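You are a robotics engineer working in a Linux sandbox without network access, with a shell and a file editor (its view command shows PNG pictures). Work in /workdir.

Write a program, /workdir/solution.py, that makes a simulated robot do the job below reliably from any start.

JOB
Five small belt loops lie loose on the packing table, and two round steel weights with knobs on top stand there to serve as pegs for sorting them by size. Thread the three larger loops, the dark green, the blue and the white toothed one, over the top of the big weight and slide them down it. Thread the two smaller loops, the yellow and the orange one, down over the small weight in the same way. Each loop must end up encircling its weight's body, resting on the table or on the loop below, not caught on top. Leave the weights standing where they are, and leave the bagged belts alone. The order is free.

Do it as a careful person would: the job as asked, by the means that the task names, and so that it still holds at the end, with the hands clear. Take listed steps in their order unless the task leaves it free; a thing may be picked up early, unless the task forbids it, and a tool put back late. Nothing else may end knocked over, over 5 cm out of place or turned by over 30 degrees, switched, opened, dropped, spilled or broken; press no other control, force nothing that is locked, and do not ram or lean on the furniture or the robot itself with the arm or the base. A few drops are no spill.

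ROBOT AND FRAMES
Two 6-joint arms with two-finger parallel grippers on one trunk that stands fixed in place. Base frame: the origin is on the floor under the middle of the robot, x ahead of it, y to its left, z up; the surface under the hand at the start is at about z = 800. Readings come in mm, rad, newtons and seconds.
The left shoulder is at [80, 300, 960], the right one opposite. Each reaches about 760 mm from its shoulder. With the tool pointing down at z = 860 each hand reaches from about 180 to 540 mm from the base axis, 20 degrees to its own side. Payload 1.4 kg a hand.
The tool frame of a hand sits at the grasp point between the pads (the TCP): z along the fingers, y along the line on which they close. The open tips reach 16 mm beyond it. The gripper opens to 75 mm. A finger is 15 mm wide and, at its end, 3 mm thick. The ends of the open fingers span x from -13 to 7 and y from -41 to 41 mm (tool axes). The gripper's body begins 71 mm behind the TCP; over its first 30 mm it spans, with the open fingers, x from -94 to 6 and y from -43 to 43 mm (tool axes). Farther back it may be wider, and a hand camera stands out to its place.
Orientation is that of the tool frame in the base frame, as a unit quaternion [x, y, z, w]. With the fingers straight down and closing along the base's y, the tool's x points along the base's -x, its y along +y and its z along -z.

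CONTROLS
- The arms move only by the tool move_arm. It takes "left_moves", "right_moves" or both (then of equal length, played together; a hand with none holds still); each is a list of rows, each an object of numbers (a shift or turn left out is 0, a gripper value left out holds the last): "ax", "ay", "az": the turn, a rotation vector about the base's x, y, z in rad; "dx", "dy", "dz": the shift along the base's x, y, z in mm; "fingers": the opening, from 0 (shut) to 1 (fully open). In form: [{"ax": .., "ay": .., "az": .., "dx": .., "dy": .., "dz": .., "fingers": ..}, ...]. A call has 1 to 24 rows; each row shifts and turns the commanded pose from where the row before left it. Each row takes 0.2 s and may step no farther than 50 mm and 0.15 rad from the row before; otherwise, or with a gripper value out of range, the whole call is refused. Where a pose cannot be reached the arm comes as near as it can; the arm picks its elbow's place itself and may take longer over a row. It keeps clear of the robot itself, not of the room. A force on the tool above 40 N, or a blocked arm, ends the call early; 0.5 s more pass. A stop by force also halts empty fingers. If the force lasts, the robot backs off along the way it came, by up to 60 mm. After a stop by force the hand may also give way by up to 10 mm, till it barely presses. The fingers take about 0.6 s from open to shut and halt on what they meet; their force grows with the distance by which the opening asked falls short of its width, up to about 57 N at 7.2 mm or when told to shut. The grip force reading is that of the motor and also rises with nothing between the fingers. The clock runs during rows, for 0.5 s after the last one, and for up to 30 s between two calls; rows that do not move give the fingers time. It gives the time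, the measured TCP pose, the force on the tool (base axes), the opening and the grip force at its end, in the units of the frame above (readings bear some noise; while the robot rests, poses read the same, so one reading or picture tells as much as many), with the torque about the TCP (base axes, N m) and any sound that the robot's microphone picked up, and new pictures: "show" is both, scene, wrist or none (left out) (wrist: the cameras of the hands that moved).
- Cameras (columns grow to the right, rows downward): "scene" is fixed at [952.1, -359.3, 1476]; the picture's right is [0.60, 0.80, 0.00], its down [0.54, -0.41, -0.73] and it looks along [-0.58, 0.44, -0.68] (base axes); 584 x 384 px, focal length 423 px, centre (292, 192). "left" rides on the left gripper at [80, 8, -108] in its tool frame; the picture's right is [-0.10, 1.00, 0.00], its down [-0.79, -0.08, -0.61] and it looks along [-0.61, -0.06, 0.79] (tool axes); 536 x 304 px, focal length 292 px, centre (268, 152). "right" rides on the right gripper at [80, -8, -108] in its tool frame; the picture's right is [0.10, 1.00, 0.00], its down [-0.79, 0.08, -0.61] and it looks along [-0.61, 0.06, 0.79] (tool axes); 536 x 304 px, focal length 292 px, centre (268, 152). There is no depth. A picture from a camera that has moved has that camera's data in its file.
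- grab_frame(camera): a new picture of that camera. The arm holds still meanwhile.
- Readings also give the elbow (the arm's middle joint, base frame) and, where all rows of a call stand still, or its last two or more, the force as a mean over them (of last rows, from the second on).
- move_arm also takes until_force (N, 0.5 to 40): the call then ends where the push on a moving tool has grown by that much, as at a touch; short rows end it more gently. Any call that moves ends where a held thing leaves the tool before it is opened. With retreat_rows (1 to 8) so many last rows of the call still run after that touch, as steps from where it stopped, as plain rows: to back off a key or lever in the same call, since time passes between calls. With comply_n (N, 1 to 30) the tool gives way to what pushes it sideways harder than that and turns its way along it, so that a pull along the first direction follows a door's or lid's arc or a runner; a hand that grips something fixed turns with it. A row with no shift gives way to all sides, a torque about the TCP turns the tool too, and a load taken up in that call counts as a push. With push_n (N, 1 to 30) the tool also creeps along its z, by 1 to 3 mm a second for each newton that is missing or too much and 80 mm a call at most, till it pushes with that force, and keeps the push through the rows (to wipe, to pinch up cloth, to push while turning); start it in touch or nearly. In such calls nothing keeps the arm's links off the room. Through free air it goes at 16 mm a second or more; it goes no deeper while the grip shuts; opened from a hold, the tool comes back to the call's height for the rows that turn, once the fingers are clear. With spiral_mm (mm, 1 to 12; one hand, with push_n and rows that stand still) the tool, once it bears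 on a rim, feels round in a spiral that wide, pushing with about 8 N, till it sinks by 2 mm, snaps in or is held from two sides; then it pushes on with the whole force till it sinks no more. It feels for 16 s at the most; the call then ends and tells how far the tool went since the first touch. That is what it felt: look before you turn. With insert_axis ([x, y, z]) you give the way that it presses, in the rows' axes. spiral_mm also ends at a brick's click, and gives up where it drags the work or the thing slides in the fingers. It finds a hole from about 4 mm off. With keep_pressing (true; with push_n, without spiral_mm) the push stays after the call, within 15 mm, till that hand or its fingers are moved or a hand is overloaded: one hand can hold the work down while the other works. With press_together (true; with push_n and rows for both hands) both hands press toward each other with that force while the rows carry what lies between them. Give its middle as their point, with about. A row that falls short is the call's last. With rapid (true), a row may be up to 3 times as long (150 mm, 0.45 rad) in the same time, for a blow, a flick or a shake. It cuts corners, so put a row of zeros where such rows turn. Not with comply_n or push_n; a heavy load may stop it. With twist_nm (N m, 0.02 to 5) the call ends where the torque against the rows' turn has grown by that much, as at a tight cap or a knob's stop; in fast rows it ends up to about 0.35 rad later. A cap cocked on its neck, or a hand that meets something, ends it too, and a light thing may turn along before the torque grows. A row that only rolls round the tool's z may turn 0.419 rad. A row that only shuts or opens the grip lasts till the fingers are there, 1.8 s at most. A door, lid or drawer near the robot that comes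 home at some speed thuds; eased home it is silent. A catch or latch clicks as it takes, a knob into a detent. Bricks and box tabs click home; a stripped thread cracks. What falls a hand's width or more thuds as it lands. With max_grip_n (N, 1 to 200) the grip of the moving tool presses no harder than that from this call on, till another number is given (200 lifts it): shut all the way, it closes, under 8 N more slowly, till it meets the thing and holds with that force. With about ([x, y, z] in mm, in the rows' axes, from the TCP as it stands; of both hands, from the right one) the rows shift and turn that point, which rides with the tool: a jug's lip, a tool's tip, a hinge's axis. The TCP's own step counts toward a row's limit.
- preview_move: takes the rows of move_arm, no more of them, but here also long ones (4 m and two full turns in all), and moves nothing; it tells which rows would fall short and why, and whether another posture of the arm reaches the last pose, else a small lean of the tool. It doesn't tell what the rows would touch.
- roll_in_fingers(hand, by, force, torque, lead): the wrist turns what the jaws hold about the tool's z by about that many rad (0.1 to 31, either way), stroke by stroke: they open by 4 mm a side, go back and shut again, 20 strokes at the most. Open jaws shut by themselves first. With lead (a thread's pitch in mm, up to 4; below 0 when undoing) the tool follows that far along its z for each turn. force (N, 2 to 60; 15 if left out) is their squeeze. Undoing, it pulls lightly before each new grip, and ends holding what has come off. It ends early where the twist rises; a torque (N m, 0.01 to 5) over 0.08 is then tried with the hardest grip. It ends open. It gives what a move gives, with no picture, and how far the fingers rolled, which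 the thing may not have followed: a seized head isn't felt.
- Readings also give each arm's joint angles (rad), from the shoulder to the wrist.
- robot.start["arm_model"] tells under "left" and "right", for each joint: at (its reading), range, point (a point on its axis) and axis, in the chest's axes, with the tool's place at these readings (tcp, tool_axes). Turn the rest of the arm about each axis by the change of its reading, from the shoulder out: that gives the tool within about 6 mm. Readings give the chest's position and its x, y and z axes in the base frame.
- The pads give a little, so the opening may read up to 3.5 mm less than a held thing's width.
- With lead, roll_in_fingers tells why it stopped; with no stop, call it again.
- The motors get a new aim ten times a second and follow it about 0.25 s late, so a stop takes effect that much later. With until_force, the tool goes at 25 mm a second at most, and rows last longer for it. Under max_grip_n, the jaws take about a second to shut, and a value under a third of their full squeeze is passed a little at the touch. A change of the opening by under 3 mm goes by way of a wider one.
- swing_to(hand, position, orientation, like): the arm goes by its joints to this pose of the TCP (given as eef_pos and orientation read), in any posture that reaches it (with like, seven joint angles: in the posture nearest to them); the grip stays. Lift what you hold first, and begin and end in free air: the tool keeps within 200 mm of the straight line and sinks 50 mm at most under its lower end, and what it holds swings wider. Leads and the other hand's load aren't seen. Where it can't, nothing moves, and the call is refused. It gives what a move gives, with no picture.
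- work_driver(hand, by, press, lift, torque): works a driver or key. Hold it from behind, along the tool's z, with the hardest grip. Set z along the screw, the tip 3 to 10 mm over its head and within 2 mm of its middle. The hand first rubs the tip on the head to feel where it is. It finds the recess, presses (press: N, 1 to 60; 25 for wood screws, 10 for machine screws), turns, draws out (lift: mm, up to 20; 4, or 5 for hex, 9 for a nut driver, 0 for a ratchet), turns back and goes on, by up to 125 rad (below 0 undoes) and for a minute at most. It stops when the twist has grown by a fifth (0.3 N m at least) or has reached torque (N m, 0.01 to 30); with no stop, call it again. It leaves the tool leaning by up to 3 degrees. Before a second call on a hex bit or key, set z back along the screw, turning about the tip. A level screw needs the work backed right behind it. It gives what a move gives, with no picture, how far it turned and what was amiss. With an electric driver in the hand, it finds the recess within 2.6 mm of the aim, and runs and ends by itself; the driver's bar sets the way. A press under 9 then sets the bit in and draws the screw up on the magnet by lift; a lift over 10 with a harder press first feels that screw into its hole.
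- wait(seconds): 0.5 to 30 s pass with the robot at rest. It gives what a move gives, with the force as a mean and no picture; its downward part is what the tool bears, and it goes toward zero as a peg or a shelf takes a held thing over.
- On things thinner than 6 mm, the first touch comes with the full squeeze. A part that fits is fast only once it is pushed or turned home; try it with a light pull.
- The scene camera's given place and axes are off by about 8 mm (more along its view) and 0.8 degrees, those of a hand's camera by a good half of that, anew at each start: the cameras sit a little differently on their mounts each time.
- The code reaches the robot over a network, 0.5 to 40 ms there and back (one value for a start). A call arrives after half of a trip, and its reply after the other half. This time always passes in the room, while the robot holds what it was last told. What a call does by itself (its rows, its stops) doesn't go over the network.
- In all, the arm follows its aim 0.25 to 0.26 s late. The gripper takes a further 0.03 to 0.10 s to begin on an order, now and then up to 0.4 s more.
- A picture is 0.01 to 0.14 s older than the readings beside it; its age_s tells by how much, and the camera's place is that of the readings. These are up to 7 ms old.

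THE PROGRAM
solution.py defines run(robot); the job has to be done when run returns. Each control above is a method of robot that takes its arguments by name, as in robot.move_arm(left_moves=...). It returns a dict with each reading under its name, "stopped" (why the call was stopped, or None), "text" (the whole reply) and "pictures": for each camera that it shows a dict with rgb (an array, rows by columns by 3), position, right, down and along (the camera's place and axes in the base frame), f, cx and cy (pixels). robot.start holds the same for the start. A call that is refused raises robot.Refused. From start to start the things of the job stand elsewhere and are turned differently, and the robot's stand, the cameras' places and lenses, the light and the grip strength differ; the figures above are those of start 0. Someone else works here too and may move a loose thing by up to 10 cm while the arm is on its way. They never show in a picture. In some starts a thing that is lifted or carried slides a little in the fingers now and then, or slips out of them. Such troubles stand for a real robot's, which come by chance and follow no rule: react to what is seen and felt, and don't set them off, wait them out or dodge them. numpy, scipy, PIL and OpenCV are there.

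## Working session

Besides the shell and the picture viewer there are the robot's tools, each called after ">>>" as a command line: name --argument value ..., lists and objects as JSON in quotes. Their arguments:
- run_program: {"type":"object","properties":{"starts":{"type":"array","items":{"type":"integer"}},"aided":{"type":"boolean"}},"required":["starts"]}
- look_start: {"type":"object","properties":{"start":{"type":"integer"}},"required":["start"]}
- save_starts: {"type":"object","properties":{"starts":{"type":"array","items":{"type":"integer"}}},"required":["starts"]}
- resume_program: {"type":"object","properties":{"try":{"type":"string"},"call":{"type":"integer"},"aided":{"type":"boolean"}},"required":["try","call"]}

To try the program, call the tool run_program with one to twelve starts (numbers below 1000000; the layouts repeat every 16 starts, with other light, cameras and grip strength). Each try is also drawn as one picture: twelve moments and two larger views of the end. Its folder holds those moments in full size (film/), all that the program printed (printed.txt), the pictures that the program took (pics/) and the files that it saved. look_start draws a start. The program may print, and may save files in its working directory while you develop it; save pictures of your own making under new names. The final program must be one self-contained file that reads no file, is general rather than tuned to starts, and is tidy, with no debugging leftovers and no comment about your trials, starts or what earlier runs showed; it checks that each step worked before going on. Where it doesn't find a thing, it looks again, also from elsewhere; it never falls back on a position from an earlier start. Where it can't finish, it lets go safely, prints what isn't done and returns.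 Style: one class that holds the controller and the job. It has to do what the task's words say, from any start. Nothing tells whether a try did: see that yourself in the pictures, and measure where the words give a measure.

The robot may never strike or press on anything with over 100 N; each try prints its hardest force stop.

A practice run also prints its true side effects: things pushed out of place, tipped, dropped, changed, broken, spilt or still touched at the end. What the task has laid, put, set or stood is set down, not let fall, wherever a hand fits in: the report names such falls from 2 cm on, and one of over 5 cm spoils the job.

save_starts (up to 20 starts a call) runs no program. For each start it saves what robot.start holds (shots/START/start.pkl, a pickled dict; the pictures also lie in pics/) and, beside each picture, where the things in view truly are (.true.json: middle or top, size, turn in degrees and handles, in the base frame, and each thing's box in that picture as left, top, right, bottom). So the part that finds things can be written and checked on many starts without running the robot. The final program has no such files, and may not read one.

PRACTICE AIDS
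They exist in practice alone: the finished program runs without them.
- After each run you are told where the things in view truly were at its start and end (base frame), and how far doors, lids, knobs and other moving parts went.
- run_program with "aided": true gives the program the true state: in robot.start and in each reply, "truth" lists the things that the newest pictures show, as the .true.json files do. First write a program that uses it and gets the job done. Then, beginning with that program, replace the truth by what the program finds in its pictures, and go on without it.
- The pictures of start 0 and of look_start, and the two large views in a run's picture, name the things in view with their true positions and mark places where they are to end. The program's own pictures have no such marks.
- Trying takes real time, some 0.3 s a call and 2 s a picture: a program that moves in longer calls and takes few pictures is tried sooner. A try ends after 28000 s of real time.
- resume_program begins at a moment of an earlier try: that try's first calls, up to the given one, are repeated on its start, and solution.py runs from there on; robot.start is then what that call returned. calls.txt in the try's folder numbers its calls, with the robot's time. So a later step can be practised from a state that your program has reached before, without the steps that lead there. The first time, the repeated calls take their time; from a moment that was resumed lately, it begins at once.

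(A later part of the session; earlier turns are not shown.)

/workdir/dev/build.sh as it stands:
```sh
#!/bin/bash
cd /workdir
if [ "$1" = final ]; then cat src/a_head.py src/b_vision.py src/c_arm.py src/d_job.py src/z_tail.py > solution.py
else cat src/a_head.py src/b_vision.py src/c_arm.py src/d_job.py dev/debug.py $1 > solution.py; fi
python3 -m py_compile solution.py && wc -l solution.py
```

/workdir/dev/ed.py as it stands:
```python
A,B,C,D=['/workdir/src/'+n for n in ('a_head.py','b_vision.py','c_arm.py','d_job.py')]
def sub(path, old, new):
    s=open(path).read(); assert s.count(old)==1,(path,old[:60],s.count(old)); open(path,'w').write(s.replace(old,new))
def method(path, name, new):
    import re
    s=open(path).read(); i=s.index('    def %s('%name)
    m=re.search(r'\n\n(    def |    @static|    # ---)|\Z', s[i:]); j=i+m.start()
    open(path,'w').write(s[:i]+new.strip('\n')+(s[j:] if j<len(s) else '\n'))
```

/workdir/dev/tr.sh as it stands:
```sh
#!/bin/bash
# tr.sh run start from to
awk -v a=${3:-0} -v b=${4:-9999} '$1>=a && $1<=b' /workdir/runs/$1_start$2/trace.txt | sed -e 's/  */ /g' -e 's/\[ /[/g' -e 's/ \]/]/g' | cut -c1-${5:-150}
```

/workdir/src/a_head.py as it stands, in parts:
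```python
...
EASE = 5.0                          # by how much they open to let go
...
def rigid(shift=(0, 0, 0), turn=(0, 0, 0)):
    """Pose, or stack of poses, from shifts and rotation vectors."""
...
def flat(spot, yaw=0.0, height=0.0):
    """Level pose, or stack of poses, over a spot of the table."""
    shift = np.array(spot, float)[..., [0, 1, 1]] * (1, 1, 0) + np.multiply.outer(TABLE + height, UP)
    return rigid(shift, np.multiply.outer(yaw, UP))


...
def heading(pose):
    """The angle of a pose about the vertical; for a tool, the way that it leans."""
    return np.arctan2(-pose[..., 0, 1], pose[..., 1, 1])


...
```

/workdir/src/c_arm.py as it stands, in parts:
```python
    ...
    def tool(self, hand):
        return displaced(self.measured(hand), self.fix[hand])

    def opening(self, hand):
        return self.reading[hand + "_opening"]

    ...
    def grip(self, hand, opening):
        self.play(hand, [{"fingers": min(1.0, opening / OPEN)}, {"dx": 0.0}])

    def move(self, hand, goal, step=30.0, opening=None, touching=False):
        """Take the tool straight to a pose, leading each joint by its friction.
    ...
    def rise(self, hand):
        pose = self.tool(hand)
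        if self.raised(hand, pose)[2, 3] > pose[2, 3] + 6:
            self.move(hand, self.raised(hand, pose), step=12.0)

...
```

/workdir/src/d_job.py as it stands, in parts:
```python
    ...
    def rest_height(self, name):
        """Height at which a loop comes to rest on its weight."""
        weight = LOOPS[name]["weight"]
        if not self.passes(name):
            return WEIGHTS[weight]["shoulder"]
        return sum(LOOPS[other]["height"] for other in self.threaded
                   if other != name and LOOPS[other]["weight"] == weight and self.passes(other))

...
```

```bash
cd /workdir; python3 - <<'E'
exec(open('dev/ed.py').read())
method(D,'let_go','''
    def let_go(self, hand):
        """Make room for the inner finger, open the fingers a little and lift them out."""
        outward = rigid((0, -np.sign(self.grasp[1, 3]) * 0.6 * EASE, 0))
        self.move(hand, self.tool(hand) @ outward, touching=True)
        self.held = self.holder = None
        self.grip(hand, self.opening(hand) + EASE)
        self.rise(hand)
''')
E
grep -n "let_go" -B4 src/d_job.py | sed -n 1,40p; dev/build.sh
```

```text
331-        if name in self.threaded:
332-            self.threaded.remove(name)
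333-        self.rise(hand)
334-
335:    def let_go(self, hand):
--
351-        self.move(hand, rigid(UP * 15) @ goal @ inv(self.grasp), step=12.0)
352-        self.move(hand, rigid(UP * -7) @ goal @ inv(self.grasp), step=6.0, touching=True)
353-        self.place[name] = flat(self.place[name][:3, 3], heading(self.place[name]))
354-        self.moves[name] += 1
355:        self.let_go(hand)
--
392-        if not self.lower(hand, stages):
393-            raise Setback(f"the {name} loop caught on the {weight} weight")
394-        self.place[name] = flat(self.place[name][:3, 3], heading(self.place[name]), self.rest_height(name))
395-        self.threaded.append(name)
396:        self.let_go(hand)
1123 solution.py
```

```bash
cd /workdir; python3 - <<'E'
exec(open('dev/ed.py').read())
method(D,'let_go','''
    def let_go(self, hand, height):
        """Make room for the inner finger, leave the loop to rest at that height and lift the fingers out."""
        name, outward = self.held, rigid((0, -np.sign(self.grasp[1, 3]) * 0.6 * EASE, 0))
        self.move(hand, self.tool(hand) @ outward, touching=True)
        self.place[name] = flat(self.place[name][:3, 3], heading(self.place[name]), height)
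        self.held = self.holder = None
        self.grip(hand, self.opening(hand) + EASE)
        self.rise(hand)
''')
sub(D,'''        self.place[name] = flat(self.place[name][:3, 3], heading(self.place[name]))
        self.moves[name] += 1
        self.let_go(hand)
''','''        self.moves[name] += 1
        self.let_go(hand, 0.0)
''')
sub(D,'''        self.place[name] = flat(self.place[name][:3, 3], heading(self.place[name]), self.rest_height(name))
        self.threaded.append(name)
        self.let_go(hand)
''','''        self.let_go(hand, self.rest_height(name))
        self.threaded.append(name)
''')
E
awk 'length>110 {print FILENAME": "FNR": "length}' src/*.py; dev/build.sh
```

```text
1122 solution.py
```

>>> run_program --starts '[48,109,112,113,114,115,116,117,118,119,120,121]' --aided true

```text
start 48: the program ran to its end; ended at 264 s after 151 calls; force stops 0; side effects: green loop tipped; picture: runs/030_start48/film.png
truly, at the start (base frame, mm): 60 mm flat belt middle [412.0, 70.0, 806.0], turned -34.0 degrees; check weight middle [592.0, 124.0, 819.0], turned -86.0 degrees; 54 mm flat belt middle [496.0, 207.0, 804.0], turned 77.0 degrees; 90 mm timing belt middle [438.0, -44.0, 808.0], turned 93.0 degrees; check weight middle [528.0, 51.0, 833.0], turned 10.0 degrees; 90 mm flat belt middle [429.0, -193.0, 808.0], turned -157.0 degrees; green belt middle [611.0, -147.0, 806.0], turned 49.0 degrees; packing list middle [790.0, 280.0, 800.0], its own corners [[736.0, 163.0, 800.0], [918.0, 268.0, 801.0], [844.0, 397.0, 800.0], [662.0, 292.0, 800.0]], 100% lying open
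truly, at the end (base frame, mm): 60 mm flat belt middle [593.0, 122.0, 814.0], turned -10.0 degrees; check weight middle [592.0, 118.0, 819.0], turned -84.0 degrees; 54 mm flat belt middle [592.0, 122.0, 804.0], turned 78.0 degrees; 90 mm timing belt middle [526.0, 57.0, 824.0], turned 101.0 degrees; check weight middle [528.0, 51.0, 833.0], turned 11.0 degrees; 90 mm flat belt middle [522.0, 50.0, 808.0], turned -132.0 degrees; green belt middle [504.0, 58.0, 853.0], turned 77.0 degrees
Setback: not round the big weight: green.
Done: the blue loop lies round the body of the big weight.
Done: the white loop lies round the body of the big weight.
Done: the orange loop lies round the body of the small weight.
Done: the yellow loop lies round the body of the small weight.
Not done in full: the green loop lies round the neck of the big weight, on its shoulder. Its hole is narrower than the body.

start 109: the program ran to its end; ended at 239 s after 153 calls; force stops 0; side effects: none; picture: runs/030_start109/film.png
truly, at the start (base frame, mm): 60 mm flat belt middle [486.0, 117.0, 806.0], turned 104.0 degrees; check weight middle [572.0, 146.0, 819.0], turned 63.0 degrees; 54 mm flat belt middle [391.0, 205.0, 804.0], turned 33.0 degrees; 90 mm timing belt middle [431.0, -48.0, 808.0], turned 160.0 degrees; check weight middle [549.0, 15.0, 833.0], turned -64.0 degrees; 90 mm flat belt middle [450.0, -160.0, 808.0], turned 90.0 degrees; green belt middle [624.0, -162.0, 806.0], turned 27.0 degrees; bag of belts middle [751.0, -512.0, 890.0], turned 93.0 degrees
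truly, at the end (base frame, mm): 60 mm flat belt middle [572.0, 147.0, 814.0], turned 103.0 degrees; check weight middle [574.0, 151.0, 819.0], turned 63.0 degrees; 54 mm flat belt middle [572.0, 148.0, 804.0], turned 33.0 degrees; 90 mm timing belt middle [549.0, 9.0, 824.0], turned 153.0 degrees; check weight middle [549.0, 15.0, 833.0], turned -64.0 degrees; 90 mm flat belt middle [549.0, 11.0, 808.0], turned 92.0 degrees; green belt middle [551.0, 14.0, 850.0], turned 95.0 degrees
Setback: the green loop is not under the hand.
Done: the blue loop lies round the body of the big weight.
Done: the white loop lies round the body of the big weight.
Done: the orange loop lies round the body of the small weight.
Done: the yellow loop lies round the body of the small weight.
Not done in full: the green loop lies round the neck of the big weight, on its shoulder. Its hole is narrower than the body.

start 112: the program ran to its end; ended at 229 s after 141 calls; force stops 0; side effects: none; picture: runs/030_start112/film.png
truly, at the start (base frame, mm): 60 mm flat belt middle [412.0, 70.0, 806.0], turned -34.0 degrees; check weight middle [592.0, 124.0, 819.0], turned -86.0 degrees; 54 mm flat belt middle [496.0, 207.0, 804.0], turned 77.0 degrees; 90 mm timing belt middle [438.0, -44.0, 808.0], turned 93.0 degrees; check weight middle [528.0, 51.0, 833.0], turned 10.0 degrees; 90 mm flat belt middle [429.0, -193.0, 808.0], turned -157.0 degrees; green belt middle [611.0, -147.0, 806.0], turned 49.0 degrees; packing list middle [790.0, 280.0, 800.0], its own corners [[736.0, 163.0, 800.0], [918.0, 268.0, 801.0], [844.0, 397.0, 800.0], [662.0, 292.0, 800.0]], 100% lying open
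truly, at the end (base frame, mm): 60 mm flat belt middle [591.0, 122.0, 814.0], turned -1.0 degrees; check weight middle [592.0, 118.0, 819.0], turned -84.0 degrees; 54 mm flat belt middle [592.0, 122.0, 804.0], turned 78.0 degrees; 90 mm timing belt middle [524.0, 57.0, 824.0], turned 120.0 degrees; check weight middle [528.0, 51.0, 833.0], turned 10.0 degrees; 90 mm flat belt middle [523.0, 52.0, 808.0], turned -132.0 degrees; green belt middle [528.0, 51.0, 850.0], turned 80.0 degrees
Done: the blue loop lies round the body of the big weight.
Done: the white loop lies round the body of the big weight.
Done: the orange loop lies round the body of the small weight.
Done: the yellow loop lies round the body of the small weight.
Not done in full: the green loop lies round the neck of the big weight, on its shoulder. Its hole is narrower than the body.

start 113: the program ran to its end; ended at 267 s after 168 calls; force stops 0; side effects: none; picture: runs/030_start113/film.png
truly, at the start (base frame, mm): 60 mm flat belt middle [421.0, 39.0, 806.0], turned -113.0 degrees; check weight middle [570.0, 154.0, 819.0], turned 45.0 degrees; 54 mm flat belt middle [417.0, 187.0, 804.0], turned -151.0 degrees; 90 mm timing belt middle [481.0, -84.0, 808.0], turned 81.0 degrees; check weight middle [575.0, 0.0, 833.0], turned -15.0 degrees; 90 mm flat belt middle [454.0, -203.0, 808.0], turned 110.0 degrees; green belt middle [699.0, -123.0, 806.0], turned 17.0 degrees; packing list middle [790.0, 280.0, 800.0], its own corners [[736.0, 163.0, 800.0], [918.0, 268.0, 801.0], [844.0, 397.0, 800.0], [662.0, 292.0, 800.0]], 100% lying open
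truly, at the end (base frame, mm): 60 mm flat belt middle [568.0, 154.0, 814.0], turned -90.0 degrees; check weight middle [573.0, 158.0, 819.0], turned 44.0 degrees; 54 mm flat belt middle [569.0, 156.0, 804.0], turned -150.0 degrees; 90 mm timing belt middle [568.0, 0.0, 824.0], turned 111.0 degrees; check weight middle [575.0, 1.0, 833.0], turned -15.0 degrees; 90 mm flat belt middle [572.0, -7.0, 808.0], turned 130.0 degrees; green belt middle [574.0, -1.0, 850.0], turned -49.0 degrees
Done: the blue loop lies round the body of the big weight.
Done: the white loop lies round the body of the big weight.
Done: the orange loop lies round the body of the small weight.
Done: the yellow loop lies round the body of the small weight.
Not done in full: the green loop lies round the neck of the big weight, on its shoulder. Its hole is narrower than the body.

start 114: the program ran to its end; ended at 222 s after 145 calls; force stops 0; side effects: none; picture: runs/030_start114/film.png
truly, at the start (base frame, mm): 60 mm flat belt middle [427.0, 34.0, 806.0], turned 92.0 degrees; check weight middle [504.0, 163.0, 819.0], turned -102.0 degrees; 54 mm flat belt middle [396.0, 230.0, 804.0], turned -111.0 degrees; 90 mm timing belt middle [444.0, -66.0, 808.0], turned 154.0 degrees; check weight middle [565.0, -44.0, 833.0], turned -178.0 degrees; 90 mm flat belt middle [414.0, -203.0, 808.0], turned -35.0 degrees; green belt middle [566.0, -146.0, 806.0], turned 33.0 degrees; packing list middle [790.0, 280.0, 800.0], its own corners [[736.0, 163.0, 800.0], [918.0, 268.0, 801.0], [844.0, 397.0, 800.0], [662.0, 292.0, 800.0]], 100% lying open
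truly, at the end (base frame, mm): 60 mm flat belt middle [503.0, 162.0, 814.0], turned 80.0 degrees; check weight middle [505.0, 165.0, 819.0], turned -102.0 degrees; 54 mm flat belt middle [502.0, 163.0, 804.0], turned -143.0 degrees; 90 mm timing belt middle [565.0, -51.0, 824.0], turned 139.0 degrees; check weight middle [565.0, -44.0, 833.0], turned -178.0 degrees; 90 mm flat belt middle [564.0, -51.0, 808.0], turned -51.0 degrees; green belt middle [566.0, -45.0, 850.0], turned 70.0 degrees
Done: the blue loop lies round the body of the big weight.
Done: the white loop lies round the body of the big weight.
Done: the orange loop lies round the body of the small weight.
Done: the yellow loop lies round the body of the small weight.
Not done in full: the green loop lies round the neck of the big weight, on its shoulder. Its hole is narrower than the body.

start 115: the program ran to its end; ended at 218 s after 145 calls; force stops 0; side effects: none; picture: runs/030_start115/film.png
truly, at the start (base frame, mm): 60 mm flat belt middle [376.0, 67.0, 806.0], turned 85.0 degrees; check weight middle [487.0, 179.0, 819.0], turned -52.0 degrees; 54 mm flat belt middle [354.0, 241.0, 804.0], turned -20.0 degrees; 90 mm timing belt middle [408.0, -72.0, 808.0], turned -27.0 degrees; check weight middle [544.0, -75.0, 833.0], turned 95.0 degrees; 90 mm flat belt middle [432.0, -201.0, 808.0], turned -35.0 degrees; green belt middle [594.0, -248.0, 806.0], turned -85.0 degrees; packing list middle [740.0, 280.0, 800.0], its own corners [[686.0, 163.0, 800.0], [868.0, 268.0, 801.0], [794.0, 397.0, 800.0], [612.0, 292.0, 800.0]], 100% lying open; bag of belts middle [701.0, -562.0, 890.0], turned 93.0 degrees; roll of clear tape middle [640.0, 660.0, 830.0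], turned 90.0 degrees
truly, at the end (base frame, mm): 60 mm flat belt middle [483.0, 179.0, 814.0], turned 91.0 degrees; check weight middle [488.0, 183.0, 819.0], turned -52.0 degrees; 54 mm flat belt middle [486.0, 181.0, 804.0], turned -19.0 degrees; 90 mm timing belt middle [544.0, -81.0, 824.0], turned -52.0 degrees; check weight middle [544.0, -75.0, 833.0], turned 95.0 degrees; 90 mm flat belt middle [545.0, -82.0, 808.0], turned -42.0 degrees; green belt middle [543.0, -75.0, 850.0], turned -52.0 degrees
Done: the blue loop lies round the body of the big weight.
Done: the white loop lies round the body of the big weight.
Done: the orange loop lies round the body of the small weight.
Done: the yellow loop lies round the body of the small weight.
Not done in full: the green loop lies round the neck of the big weight, on its shoulder. Its hole is narrower than the body.

start 116: the program ran to its end; ended at 240 s after 149 calls; force stops 0; side effects: none; picture: runs/030_start116/film.png
truly, at the start (base frame, mm): 60 mm flat belt middle [391.0, 122.0, 806.0], turned -33.0 degrees; check weight middle [575.0, 204.0, 819.0], turned -29.0 degrees; 54 mm flat belt middle [449.0, 365.0, 804.0], turned -152.0 degrees; 90 mm timing belt middle [422.0, 14.0, 808.0], turned -71.0 degrees; check weight middle [553.0, 99.0, 833.0], turned 131.0 degrees; 90 mm flat belt middle [418.0, -128.0, 808.0], turned -91.0 degrees; green belt middle [624.0, -116.0, 806.0], turned -7.0 degrees; packing list middle [790.0, 330.0, 800.0], its own corners [[736.0, 213.0, 800.0], [918.0, 318.0, 801.0], [844.0, 447.0, 800.0], [662.0, 342.0, 800.0]], 100% lying open; bag of belts middle [751.0, -512.0, 890.0], turned 93.0 degrees
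truly, at the end (base frame, mm): 60 mm flat belt middle [572.0, 204.0, 813.0], turned -22.0 degrees; check weight middle [576.0, 200.0, 819.0], turned -34.0 degrees; 54 mm flat belt middle [575.0, 204.0, 804.0], turned -142.0 degrees; 90 mm timing belt middle [549.0, 103.0, 824.0], turned -58.0 degrees; check weight middle [553.0, 99.0, 833.0], turned 131.0 degrees; 90 mm flat belt middle [547.0, 95.0, 808.0], turned -56.0 degrees; green belt middle [551.0, 100.0, 850.0], turned 1.0 degrees
Setback: the orange loop is not under the hand.
Done: the blue loop lies round the body of the big weight.
Done: the white loop lies round the body of the big weight.
Done: the orange loop lies round the body of the small weight.
Done: the yellow loop lies round the body of the small weight.
Not done in full: the green loop lies round the neck of the big weight, on its shoulder. Its hole is narrower than the body.

start 117: the program ran to its end; ended at 222 s after 136 calls; force stops 0; side effects: none; picture: runs/030_start117/film.png
truly, at the start (base frame, mm): 60 mm flat belt middle [463.0, 91.0, 806.0], turned 177.0 degrees; check weight middle [564.0, 226.0, 819.0], turned -21.0 degrees; 54 mm flat belt middle [498.0, 348.0, 804.0], turned -107.0 degrees; 90 mm timing belt middle [446.0, -28.0, 808.0], turned 41.0 degrees; check weight middle [567.0, 16.0, 833.0], turned -90.0 degrees; 90 mm flat belt middle [470.0, -159.0, 808.0], turned 30.0 degrees; green belt middle [630.0, -181.0, 806.0], turned -83.0 degrees
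truly, at the end (base frame, mm): 60 mm flat belt middle [561.0, 228.0, 814.0], turned -164.0 degrees; check weight middle [565.0, 223.0, 819.0], turned -21.0 degrees; 54 mm flat belt middle [564.0, 226.0, 804.0], turned -113.0 degrees; 90 mm timing belt middle [563.0, 20.0, 824.0], turned 49.0 degrees; check weight middle [567.0, 15.0, 833.0], turned -89.0 degrees; 90 mm flat belt middle [560.0, 17.0, 808.0], turned 48.0 degrees; green belt middle [566.0, 17.0, 850.0], turned -71.0 degrees
Done: the blue loop lies round the body of the big weight.
Done: the white loop lies round the body of the big weight.
Done: the orange loop lies round the body of the small weight.
Done: the yellow loop lies round the body of the small weight.
Not done in full: the green loop lies round the neck of the big weight, on its shoulder. Its hole is narrower than the body.

start 118: the program ran to its end; ended at 223 s after 148 calls; force stops 0; side effects: none; picture: runs/030_start118/film.png
truly, at the start (base frame, mm): 60 mm flat belt middle [447.0, 7.0, 806.0], turned -78.0 degrees; check weight middle [631.0, 130.0, 819.0], turned 3.0 degrees; 54 mm flat belt middle [465.0, 171.0, 804.0], turned 45.0 degrees; 90 mm timing belt middle [466.0, -126.0, 808.0], turned 8.0 degrees; check weight middle [609.0, -88.0, 833.0], turned 73.0 degrees; 90 mm flat belt middle [425.0, -241.0, 808.0], turned 71.0 degrees; green belt middle [617.0, -242.0, 806.0], turned 80.0 degrees
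truly, at the end (base frame, mm): 60 mm flat belt middle [629.0, 136.0, 814.0], turned -58.0 degrees; check weight middle [632.0, 132.0, 819.0], turned 2.0 degrees; 54 mm flat belt middle [629.0, 130.0, 804.0], turned 34.0 degrees; 90 mm timing belt middle [603.0, -84.0, 824.0], turned 24.0 degrees; check weight middle [609.0, -88.0, 833.0], turned 73.0 degrees; 90 mm flat belt middle [603.0, -86.0, 808.0], turned 104.0 degrees; green belt middle [610.0, -84.0, 850.0], turned 96.0 degrees
Done: the blue loop lies round the body of the big weight.
Done: the white loop lies round the body of the big weight.
Done: the orange loop lies round the body of the small weight.
Done: the yellow loop lies round the body of the small weight.
Not done in full: the green loop lies round the neck of the big weight, on its shoulder. Its hole is narrower than the body.

start 119: the program ran to its end; ended at 214 s after 139 calls; force stops 0; side effects: none; picture: runs/030_start119/film.png
truly, at the start (base frame, mm): 60 mm flat belt middle [383.0, 90.0, 806.0], turned -113.0 degrees; check weight middle [466.0, 110.0, 819.0], turned 90.0 degrees; 54 mm flat belt middle [377.0, 322.0, 804.0], turned -71.0 degrees; 90 mm timing belt middle [412.0, -68.0, 808.0], turned 127.0 degrees; check weight middle [545.0, -40.0, 833.0], turned 98.0 degrees; 90 mm flat belt middle [432.0, -205.0, 808.0], turned 87.0 degrees; green belt middle [658.0, -166.0, 806.0], turned -148.0 degrees; packing list middle [740.0, 280.0, 800.0], its own corners [[686.0, 163.0, 800.0], [868.0, 268.0, 801.0], [794.0, 397.0, 800.0], [612.0, 292.0, 800.0]], 100% lying open; bag of belts middle [701.0, -562.0, 890.0], turned 93.0 degrees; roll of clear tape middle [640.0, 660.0, 830.0], turned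 90.0 degrees
truly, at the end (base frame, mm): 60 mm flat belt middle [464.0, 112.0, 806.0], turned -143.0 degrees; check weight middle [463.0, 107.0, 819.0], turned 98.0 degrees; 54 mm flat belt middle [461.0, 106.0, 816.0], turned -90.0 degrees; 90 mm timing belt middle [540.0, -36.0, 824.0], turned 127.0 degrees; check weight middle [545.0, -40.0, 833.0], turned 99.0 degrees; 90 mm flat belt middle [538.0, -39.0, 808.0], turned 112.0 degrees; green belt middle [545.0, -44.0, 850.0], turned -96.0 degrees; roll of clear tape middle [640.0, 660.0, 830.0], turned 90.0 degrees
Done: the blue loop lies round the body of the big weight.
Done: the white loop lies round the body of the big weight.
Done: the orange loop lies round the body of the small weight.
Done: the yellow loop lies round the body of the small weight.
Not done in full: the green loop lies round the neck of the big weight, on its shoulder. Its hole is narrower than the body.

start 120: the program ran to its end; ended at 1306 s after 638 calls; force stops 0; side effects: none; picture: runs/030_start120/film.png
truly, at the start (base frame, mm): 60 mm flat belt middle [355.0, 78.0, 806.0], turned -78.0 degrees; check weight middle [449.0, 201.0, 819.0], turned 158.0 degrees; 54 mm flat belt middle [350.0, 309.0, 804.0], turned 123.0 degrees; 90 mm timing belt middle [326.0, -44.0, 808.0], turned 122.0 degrees; check weight middle [466.0, -48.0, 833.0], turned -63.0 degrees; 90 mm flat belt middle [400.0, -160.0, 808.0], turned 90.0 degrees; green belt middle [541.0, -226.0, 806.0], turned 143.0 degrees; packing list middle [740.0, 330.0, 800.0], its own corners [[686.0, 213.0, 800.0], [868.0, 318.0, 801.0], [794.0, 447.0, 800.0], [612.0, 342.0, 800.0]], 100% lying open; bag of belts middle [701.0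, -512.0, 890.0], turned 93.0 degrees
truly, at the end (base frame, mm): 60 mm flat belt middle [446.0, 203.0, 814.0], turned -66.0 degrees; check weight middle [449.0, 197.0, 819.0], turned 158.0 degrees; 54 mm flat belt middle [450.0, 200.0, 804.0], turned 113.0 degrees; 90 mm timing belt middle [560.0, 247.0, 808.0], turned 122.0 degrees; check weight middle [466.0, -48.0, 833.0], turned -63.0 degrees; 90 mm flat belt middle [514.0, 97.0, 808.0], turned 162.0 degrees; green belt middle [541.0, -226.0, 806.0], turned 143.0 degrees
Setback: the big weight is not where it was.
Setback: the big weight is not where it was.
Setback: the big weight is out of reach with this grip.
Setback: the big weight is not where it was.
Setback: the big weight is not where it was.
Setback: the big weight is not where it was.
Setback: the big weight is not where it was.
Setback: not found: big.
Setback: the big weight is not where it was.
Setback: the big weight is not where it was.
Setback: the big weight is not where it was.
Setback: the big weight is not where it was.
Setback: the big weight is not where it was.
Setback: the big weight is not where it was.
Setback: the big weight is not where it was.
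Setback: not found: big.
Setback: the big weight is not where it was.
Setback: the white loop or its goal is out of reach.
Setback: the white loop or its goal is out of reach.
Setback: the white loop or its goal is out of reach.
Setback: the green loop or its goal is out of reach.
Setback: the green loop or its goal is out of reach.
Setback: the green loop or its goal is out of reach.
Setback: the green loop or its goal is out of reach.
Setback: the green loop or its goal is out of reach.
Setback: the green loop or its goal is out of reach.
Setback: the green loop or its goal is out of reach.
Setback: the green loop or its goal is out of reach.
Setback: the green loop or its goal is out of reach.
Setback: the green loop or its goal is out of reach.
Not done: the blue loop is not on the big weight.
Not done: the white loop is not on the big weight.
Done: the orange loop lies round the body of the small weight.
Done: the yellow loop lies round the body of the small weight.
Not done: the green loop is not on the big weight.

start 121: the program ran to its end; ended at 287 s after 189 calls; force stops 0; side effects: none; picture: runs/030_start121/film.png
truly, at the start (base frame, mm): 60 mm flat belt middle [581.0, 111.0, 806.0], turned -148.0 degrees; check weight middle [605.0, 237.0, 819.0], turned -44.0 degrees; 54 mm flat belt middle [469.0, 342.0, 804.0], turned -47.0 degrees; 90 mm timing belt middle [499.0, 4.0, 808.0], turned 164.0 degrees; check weight middle [606.0, -30.0, 833.0], turned 74.0 degrees; 90 mm flat belt middle [459.0, -124.0, 808.0], turned 170.0 degrees; green belt middle [698.0, -137.0, 806.0], turned -115.0 degrees
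truly, at the end (base frame, mm): 60 mm flat belt middle [607.0, 245.0, 814.0], turned -120.0 degrees; check weight middle [607.0, 241.0, 819.0], turned -44.0 degrees; 54 mm flat belt middle [604.0, 238.0, 804.0], turned -78.0 degrees; 90 mm timing belt middle [600.0, -27.0, 824.0], turned 159.0 degrees; check weight middle [606.0, -30.0, 833.0], turned 74.0 degrees; 90 mm flat belt middle [604.0, -37.0, 808.0], turned -170.0 degrees; green belt middle [608.0, -28.0, 850.0], turned -97.0 degrees
Setback: the blue loop is not under the hand.
Setback: the green loop caught on the big weight.
Setback: the green loop caught on the big weight.
Done: the blue loop lies round the body of the big weight.
Done: the white loop lies round the body of the big weight.
Done: the orange loop lies round the body of the small weight.
Done: the yellow loop lies round the body of the small weight.
Not done in full: the green loop lies round the neck of the big weight, on its shoulder. Its hole is narrower than the body.
```

```bash
cd /workdir; dev/tr.sh 030 48 118 160 160 | grep -v "match v.* \(blue\|white\|orange\|yellow\|small\)"; echo; dev/tr.sh 030 120 0 50 150 | grep -v " move "
```

```text
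118 190.4 move r [596.7 -184.1 826.1] lean 35 hd -5 miss [0.9 1.7 3.4] rot 0.4 F [1.6, 0.5, -3.0] op 30.1 T
119 191.4 move r [596.7 -184.1 826.1] lean 35 hd -5 miss [0.7 0.2 0.9] rot 0.4 F [0.5, -0.4, -2.4] op 30.1 
120 192.5 grip 0.0 -> 2.0
121 194.6 move r [596.2 -184. 907.8] lean 35 hd -4 miss [1.4 -0.2 -0.1] rot 0.1 F [-2.7, -1.8, -2.2] op 1.9 
122 197.6 move r [420.8 77.6 907.7] lean 35 hd 37 miss [1. 0.4 1.3] rot 0.3 F [1.0, 1.7, 0.5] op 1.4 
123 198.3 match v36 green 0.80 [2.3 -2.2 0.7] [-2. 2.2 -4.3] n 74 sp 5.0
123 198.3 match v36 big 0.54 [-4.1 -13.1 3.6] [-0.6 1.2 0.] n 198 sp 18.3
123 198.3 discover v36 right big [529.7 47. 800.] 0 [528.0, 51.0, 833.0] 0
124 204.7 move r [363.7 32.2 942.8] lean 40 hd 36 miss [1.9 -0.2 -1.8] rot 0.4 F [3.6, 3.3, 0.7] op 1.4 
125 205.4 match v37 green 0.78 [-0.3 -0.1 -0.1] [-0. 0.2 -0.1] n 74 sp 5.0
125 205.4 match v37 big 0.62 [0.4 2. -1.] [-0.8 1.3 -0.] n 191 sp 18.5
125 205.4 rel seen [-174.9 20.3 95.8] true [-176. 26. 95.] tilt 3.5 3 fix [-1.6 -6. 7.7] [1.3 -0.8 0.]
125 205.4 DESCENT green (array([0., -2., 74.]), 3.1) (array([0. , -2. , 52.1]), 3.1) (array([0. , -2. , 44.1]), 3.1)
126 208.4 move r [532.1 6.4 906.] lean 38 hd 34 miss [0.9 2.8 -0.8] rot 0.3 F [-8.1, -6.0, -2.4] op 1.4 
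127 209.6 move r [532.1 6.4 894.] lean 38 hd 34 miss [1.2 0.9 1.5] rot 0.3 F [0.7, 0.3, 1.4] op 1.4 
128 210.3 match v38 green 0.74 [-0.5 -0.4 0.3] [-0.2 -0. -0.7] n 75 sp 5.0
128 210.3 match v38 big 0.69 [-4.6 -5.6 3.6] [0.6 1. 0.] n 133 sp 6.4
128 210.3 rel seen [1.6 3.1 42.3] true [0. 1. 44.] tilt 1.3 1 fix [1.5 0.5 4.5] [0.7 -1.8 0.]
129 212.0 move r [533.1 6.8 893.6] lean 38 hd 35 miss [2.2 0.8 4.5] rot 0.8 F [5.5, 4.4, -0.4] op 1.4 
130 213.0 move r [533.1 6.8 893.6] lean 38 hd 35 miss [-2.6 -0.7 -5.1] rot 0.9 F [5.0, 4.8, -0.2] op 1.4 
131 213.9 move r [533.1 6.8 893.6] lean 38 hd 35 miss [0.9 0.1 -1.5] rot 0.3 F [-1.1, -1.0, 2.0] op 1.4 
132 214.6 match v39 green 0.77 [0.2 0.1 -0.] [0.1 -0. 0.3] n 74 sp 5.0
132 214.6 match v39 big 0.69 [0.9 -1.7 0.1] [0. 0.1 -0.] n 155 sp 4.0
132 214.6 rel seen [-2.1 -0.3 48.4] true [-4. -2. 50.] tilt 0.2 1 fix [0.4 2.3 4.5] [0.7 -1.9 0.]
133 216.1 move r [532.7 6.7 893.6] lean 38 hd 35 miss [1.3 1.1 5.] rot 0.7 F [-3.3, -2.2, -0.7] op 1.4 
134 217.1 move r [532.7 6.7 893.6] lean 38 hd 35 miss [-0.7 -0.1 1.4] rot 0.4 F [2.7, 1.7, -1.4] op 1.4 
135 218.6 move r [532.7 6.7 871.7] lean 38 hd 35 miss [-0.5 -0.4 -0.] rot 0.2 F [-0.5, 0.3, 1.4] op 1.4 
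136 219.3 match v40 green 0.63 [-1. -0.5 0.1] [-0.1 1.8 -1.4] n 62 sp 5.0
136 219.3 match v40 big 0.65 [-0.7 1.1 -0.1] [0. -0. -0.] n 98 sp 2.6
136 219.3 rel seen [0.5 -3.1 25.6] true [-1. -5. 27.] tilt 1.7 1 fix [1.1 1.3 4.6] [0.7 -1.9 0.]
137 221.2 move r [534.1 7.2 859.7] lean 40 hd 36 miss [-1.3 0.2 -3.2] rot 0.3 F [7.4, 3.4, 0.8] op 1.4 T
138 221.9 match v41 green 0.64 [-0.3 -0.5 0.3] [0. 0.5 -0.3] n 49 sp 5.0
138 221.9 match v41 big 0.65 [0.3 1.2 -0.4] [-0.1 0.1 0.] n 76 sp 2.5
138 221.9 rel seen [0.6 -4. 17.5] true [0. -4. 18.] tilt 0.4 1 fix [0.7 -0.1 5.] [0.8 -2. 0.]
139 223.5 move r [536.8 3.3 863.4] lean 40 hd 36 miss [0.8 -0.1 0.2] rot 0.3 F [-5.5, -1.6, 0.1] op 1.4 T
140 224.4 grip 6.4 -> 6.7
141 225.9 move r [538.5 2.6 903.3] lean 40 hd 36 miss [0.3 0.6 -1.5] rot 0.2 F [-0.5, -0.6, -3.1] op 6.7 
142 227.9 move r [479.3 9.7 903.5] lean 24 hd 36 miss [-1.2 1.7 -1.2] rot 0.5 F [-9.7, -6.2, -1.3] op 74.7 
143 228.6 TRUTH green [528.0, 47.0, 851.0] -> [504.0, 58.0, 853.0] tilt 62
143 228.6 match v42 big 0.59 [-1.5 1.3 2.9] [0.2 0.1 -0.] n 167 sp 11.4
143 228.6 fix [2. -1.1 2.1] [0.6 -2.1 0.]
143 228.6 match v42 green 0.12 [-10. 10.9 4.6] [2.7 0.2 5.2] n 94 sp 4.0
143 228.6 SETBACK not round the big weight: green
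144 233.0 move r [300. -380. 950.] lean 0 hd -17 miss [-3.3 1.9 0.] rot 0.3 F [-0.1, 0.3, 0.3] op 74.7 
145 233.0 discover v43 None green False False [504.0, 58.0, 853.0] 62
146 243.5 move l [477.8 74.9 923.1] lean 12 hd -28 miss [-0.2 0.9 0.1] rot 0.2 F [-8.3, 5.2, -1.8] op 75.0 
147 244.2 fix [3.7 1.8 -4.7] [2.4 1.5 -0.]
147 244.2 fix [-1.6 2.8 -5.1] [2.4 1.3 -0.]
147 244.2 discover v44 left green [538.4 20.7 811.7] 65 [504.0, 58.0, 853.0] 62
148 258.9 move l [492.6 47.4 903.4] lean 18 hd -30 miss [-0.1 0.3 3.3] rot 0.1 F [0.4, -0.3, 3.0] op 75.0 
149 259.7 match v45 green 0.56 [1.4 -6. 0.4] [0. -0. 1.5] n 51 sp 10.3
149 259.7 fix [-2.9 8.6 -5.5] [2.3 1.4 -0.]
149 259.7 match v45 big 0.69 [-7. 6. -0.2] [-0.2 0.1 0.] n 207 sp 15.0
150 264.3 move l [300. 380. 950.] lean 0 hd 17 miss [-0.3 -0.9 -3.2] rot 0.5 F [-0.1, -1.5, -2.3] op 75.0 
151 264.3 end real 760 leads {'left': [[0.0, 15.0, 3.0, 14.0, 6.0, 4.0], [-2.0, -11.0, -22.0, -1.0, -2.0, -6.0]], 'right': [[1.0, 13.0, 1.0, 6.0, 2.0, 5.0], [-4

 5 5.9 discover v3 None blue [402.7 -160.9 800.] 0 [400.0, -160.0, 808.0] 0
 5 5.9 discover v3 None white [332.7 -48.4 800.] 0 [326.0, -44.0, 808.0] 0
 5 5.9 discover v3 None orange [353.9 312.1 800.] 0 [350.0, 309.0, 804.0] 0
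 5 5.9 discover v3 None yellow False False None None
 5 5.9 discover v3 None green [545.2 -227.7 800.] 0 [541.0, -226.0, 806.0] 0
 5 5.9 discover v3 None big [274. 25.6 800.] 0 [466.0, -48.0, 833.0] 0
 5 5.9 discover v3 None small [438.1 212.4 800.] 0 [449.0, 201.0, 819.0] 0
 7 31.3 match v4 white 0.70 [-11.1 6.8 0.3] [1.4 1.3 -0.] n 153 sp 28.2
 7 31.3 fix [8.8 -4.3 0.1] [-1.4 -1.3 -0.]
 7 31.3 match v4 blue 0.73 [11. 0.9 0.2] [-0.3 0.4 0.] n 90 sp 15.0
 7 31.3 match v4 big 0.40 [23.6 1.5 -0.] [0.1 -0.4 -0.] n 81 sp 15.0
 7 31.3 CHOOSE white None right lean 0 nu 50 excess -50
 10 36.2 match v5 white 0.61 [1.3 -1.5 -0.3] [-0.1 0.1 -0.] n 119 sp 5.5
 10 36.2 fix [7.4 -2.8 0.4] [-1.3 -1.3 -0.]
 13 41.7 grip 0.0 -> 6.4
 16 46.8 match v6 white 0.62 [4.2 7.5 3.8] [-0.9 1.1 -0.] n 76 sp 5.0
 16 46.8 match v6 big 0.24 [1.2 3. -0.8] [1.4 -0. -0.] n 206 sp 13.6
 16 46.8 discover v6 right big False False [466.0, -48.0, 833.0] 0
 17 46.8 discover v7 None big [699.2 363.1 800.] 0 [466.0, -48.0, 833.0] 0
 19 65.8 match v8 white 0.67 [0.4 2. 0.1] [0.9 1.5 -0.] n 77 sp 5.0
 19 65.8 match v8 big 0.37 [13. -4.8 17.6] [2.8 1.8 0.] n 61 sp 21.7
 19 65.8 discover v8 right big False False [466.0, -48.0, 833.0] 0
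 20 65.8 discover v9 None big [585.9 -382.9 800.] 0 [466.0, -48.0, 833.0] 0
 23 83.2 match v10 white 0.47 [1.2 0.6 -0.9] [0.5 -2.4 0.] n 77 sp 5.0
 23 83.2 match v10 big 0.37 [10.5 36.4 -23.2] [-0.2 -1. -0.] n 195 sp 31.9
 23 83.2 discover v10 right big False False [466.0, -48.0, 833.0] 0
 24 83.2 discover v11 None big [471.8 -160.6 800.] 0 [466.0, -48.0, 833.0] 0
 24 83.2 SETBACK the big weight is not where it was
 30 107.1 grip 11.2 -> 11.2
 33 111.0 TRUTH white [564.0, -277.0, 901.0] -> [426.0, -278.0, 808.0] tilt 0
 33 111.0 discover v13 None yellow False False [355.0, 78.0, 806.0] 0
 33 111.0 discover v13 None big [359.9 -197. 800.] 0 [466.0, -48.0, 833.0] 0
 35 123.4 match v14 blue 0.62 [-6.5 -1.8 0.2] [0.1 0.1 -0.] n 91 sp 34.0
 35 123.4 fix [13.9 -0.8 0.1] [-1.4 -1.4 -0.]
 35 123.4 match v14 white 0.67 [14.3 4.4 0.6] [-0.3 -0.3 0.] n 116 sp 15.0
 35 123.4 CHOOSE blue None right lean 0 nu 60 excess -50
 38 128.2 match v15 blue 0.72 [2.2 0.7 -0.3] [-0.1 -0.1 0.] n 70 sp 5.8
 38 128.2 fix [11.7 -1.5 0.5] [-1.4 -1.3 -0.]
 41 133.1 grip 0.0 -> 1.4
 44 138.0 match v16 blue 0.78 [-3.3 -0.9 -0.9] [-0.5 -0.3 0.] n 84 sp 5.0
 44 138.0 match v16 big 0.07 [15. -30.5 0.2] [0. 0. 0.] n 143 sp 12.5
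 44 138.0 discover v16 right big False False [466.0, -48.0, 833.0] 0
 45 138.0 discover v17 None big [306.1 338.5 800.] 0 [466.0, -48.0, 833.0] 0
 47 151.4 match v18 blue 0.82 [-0.1 0.1 0.2] [0.2 0.2 0.] n 84 sp 5.0
 47 151.4 match v18 big 0.15 [12.3 -36.2 -9.2] [-0.2 0.1 0.] n 231 sp 22.7
 47 151.4 discover v18 right big False False [466.0, -48.0, 833.0] 0
 48 151.4 discover v19 None big [386.1 -215. 800.] 0 [466.0, -48.0, 833.0] 0
 50 166.4 match v20 blue 0.81 [0. -0.2 -0.] [-0.2 -0. 0.] n 84 sp 5.0
 50 166.4 match v20 big 0.30 [19.1 -70.8 -2.6] [2. 0.2 -0.] n 187 sp 28.8
 50 166.4 discover v20 right big [464.8 -47.5 800.] 0 [466.0, -48.0, 833.0] 0
 50 166.4 SETBACK the big weight is not where it was
```

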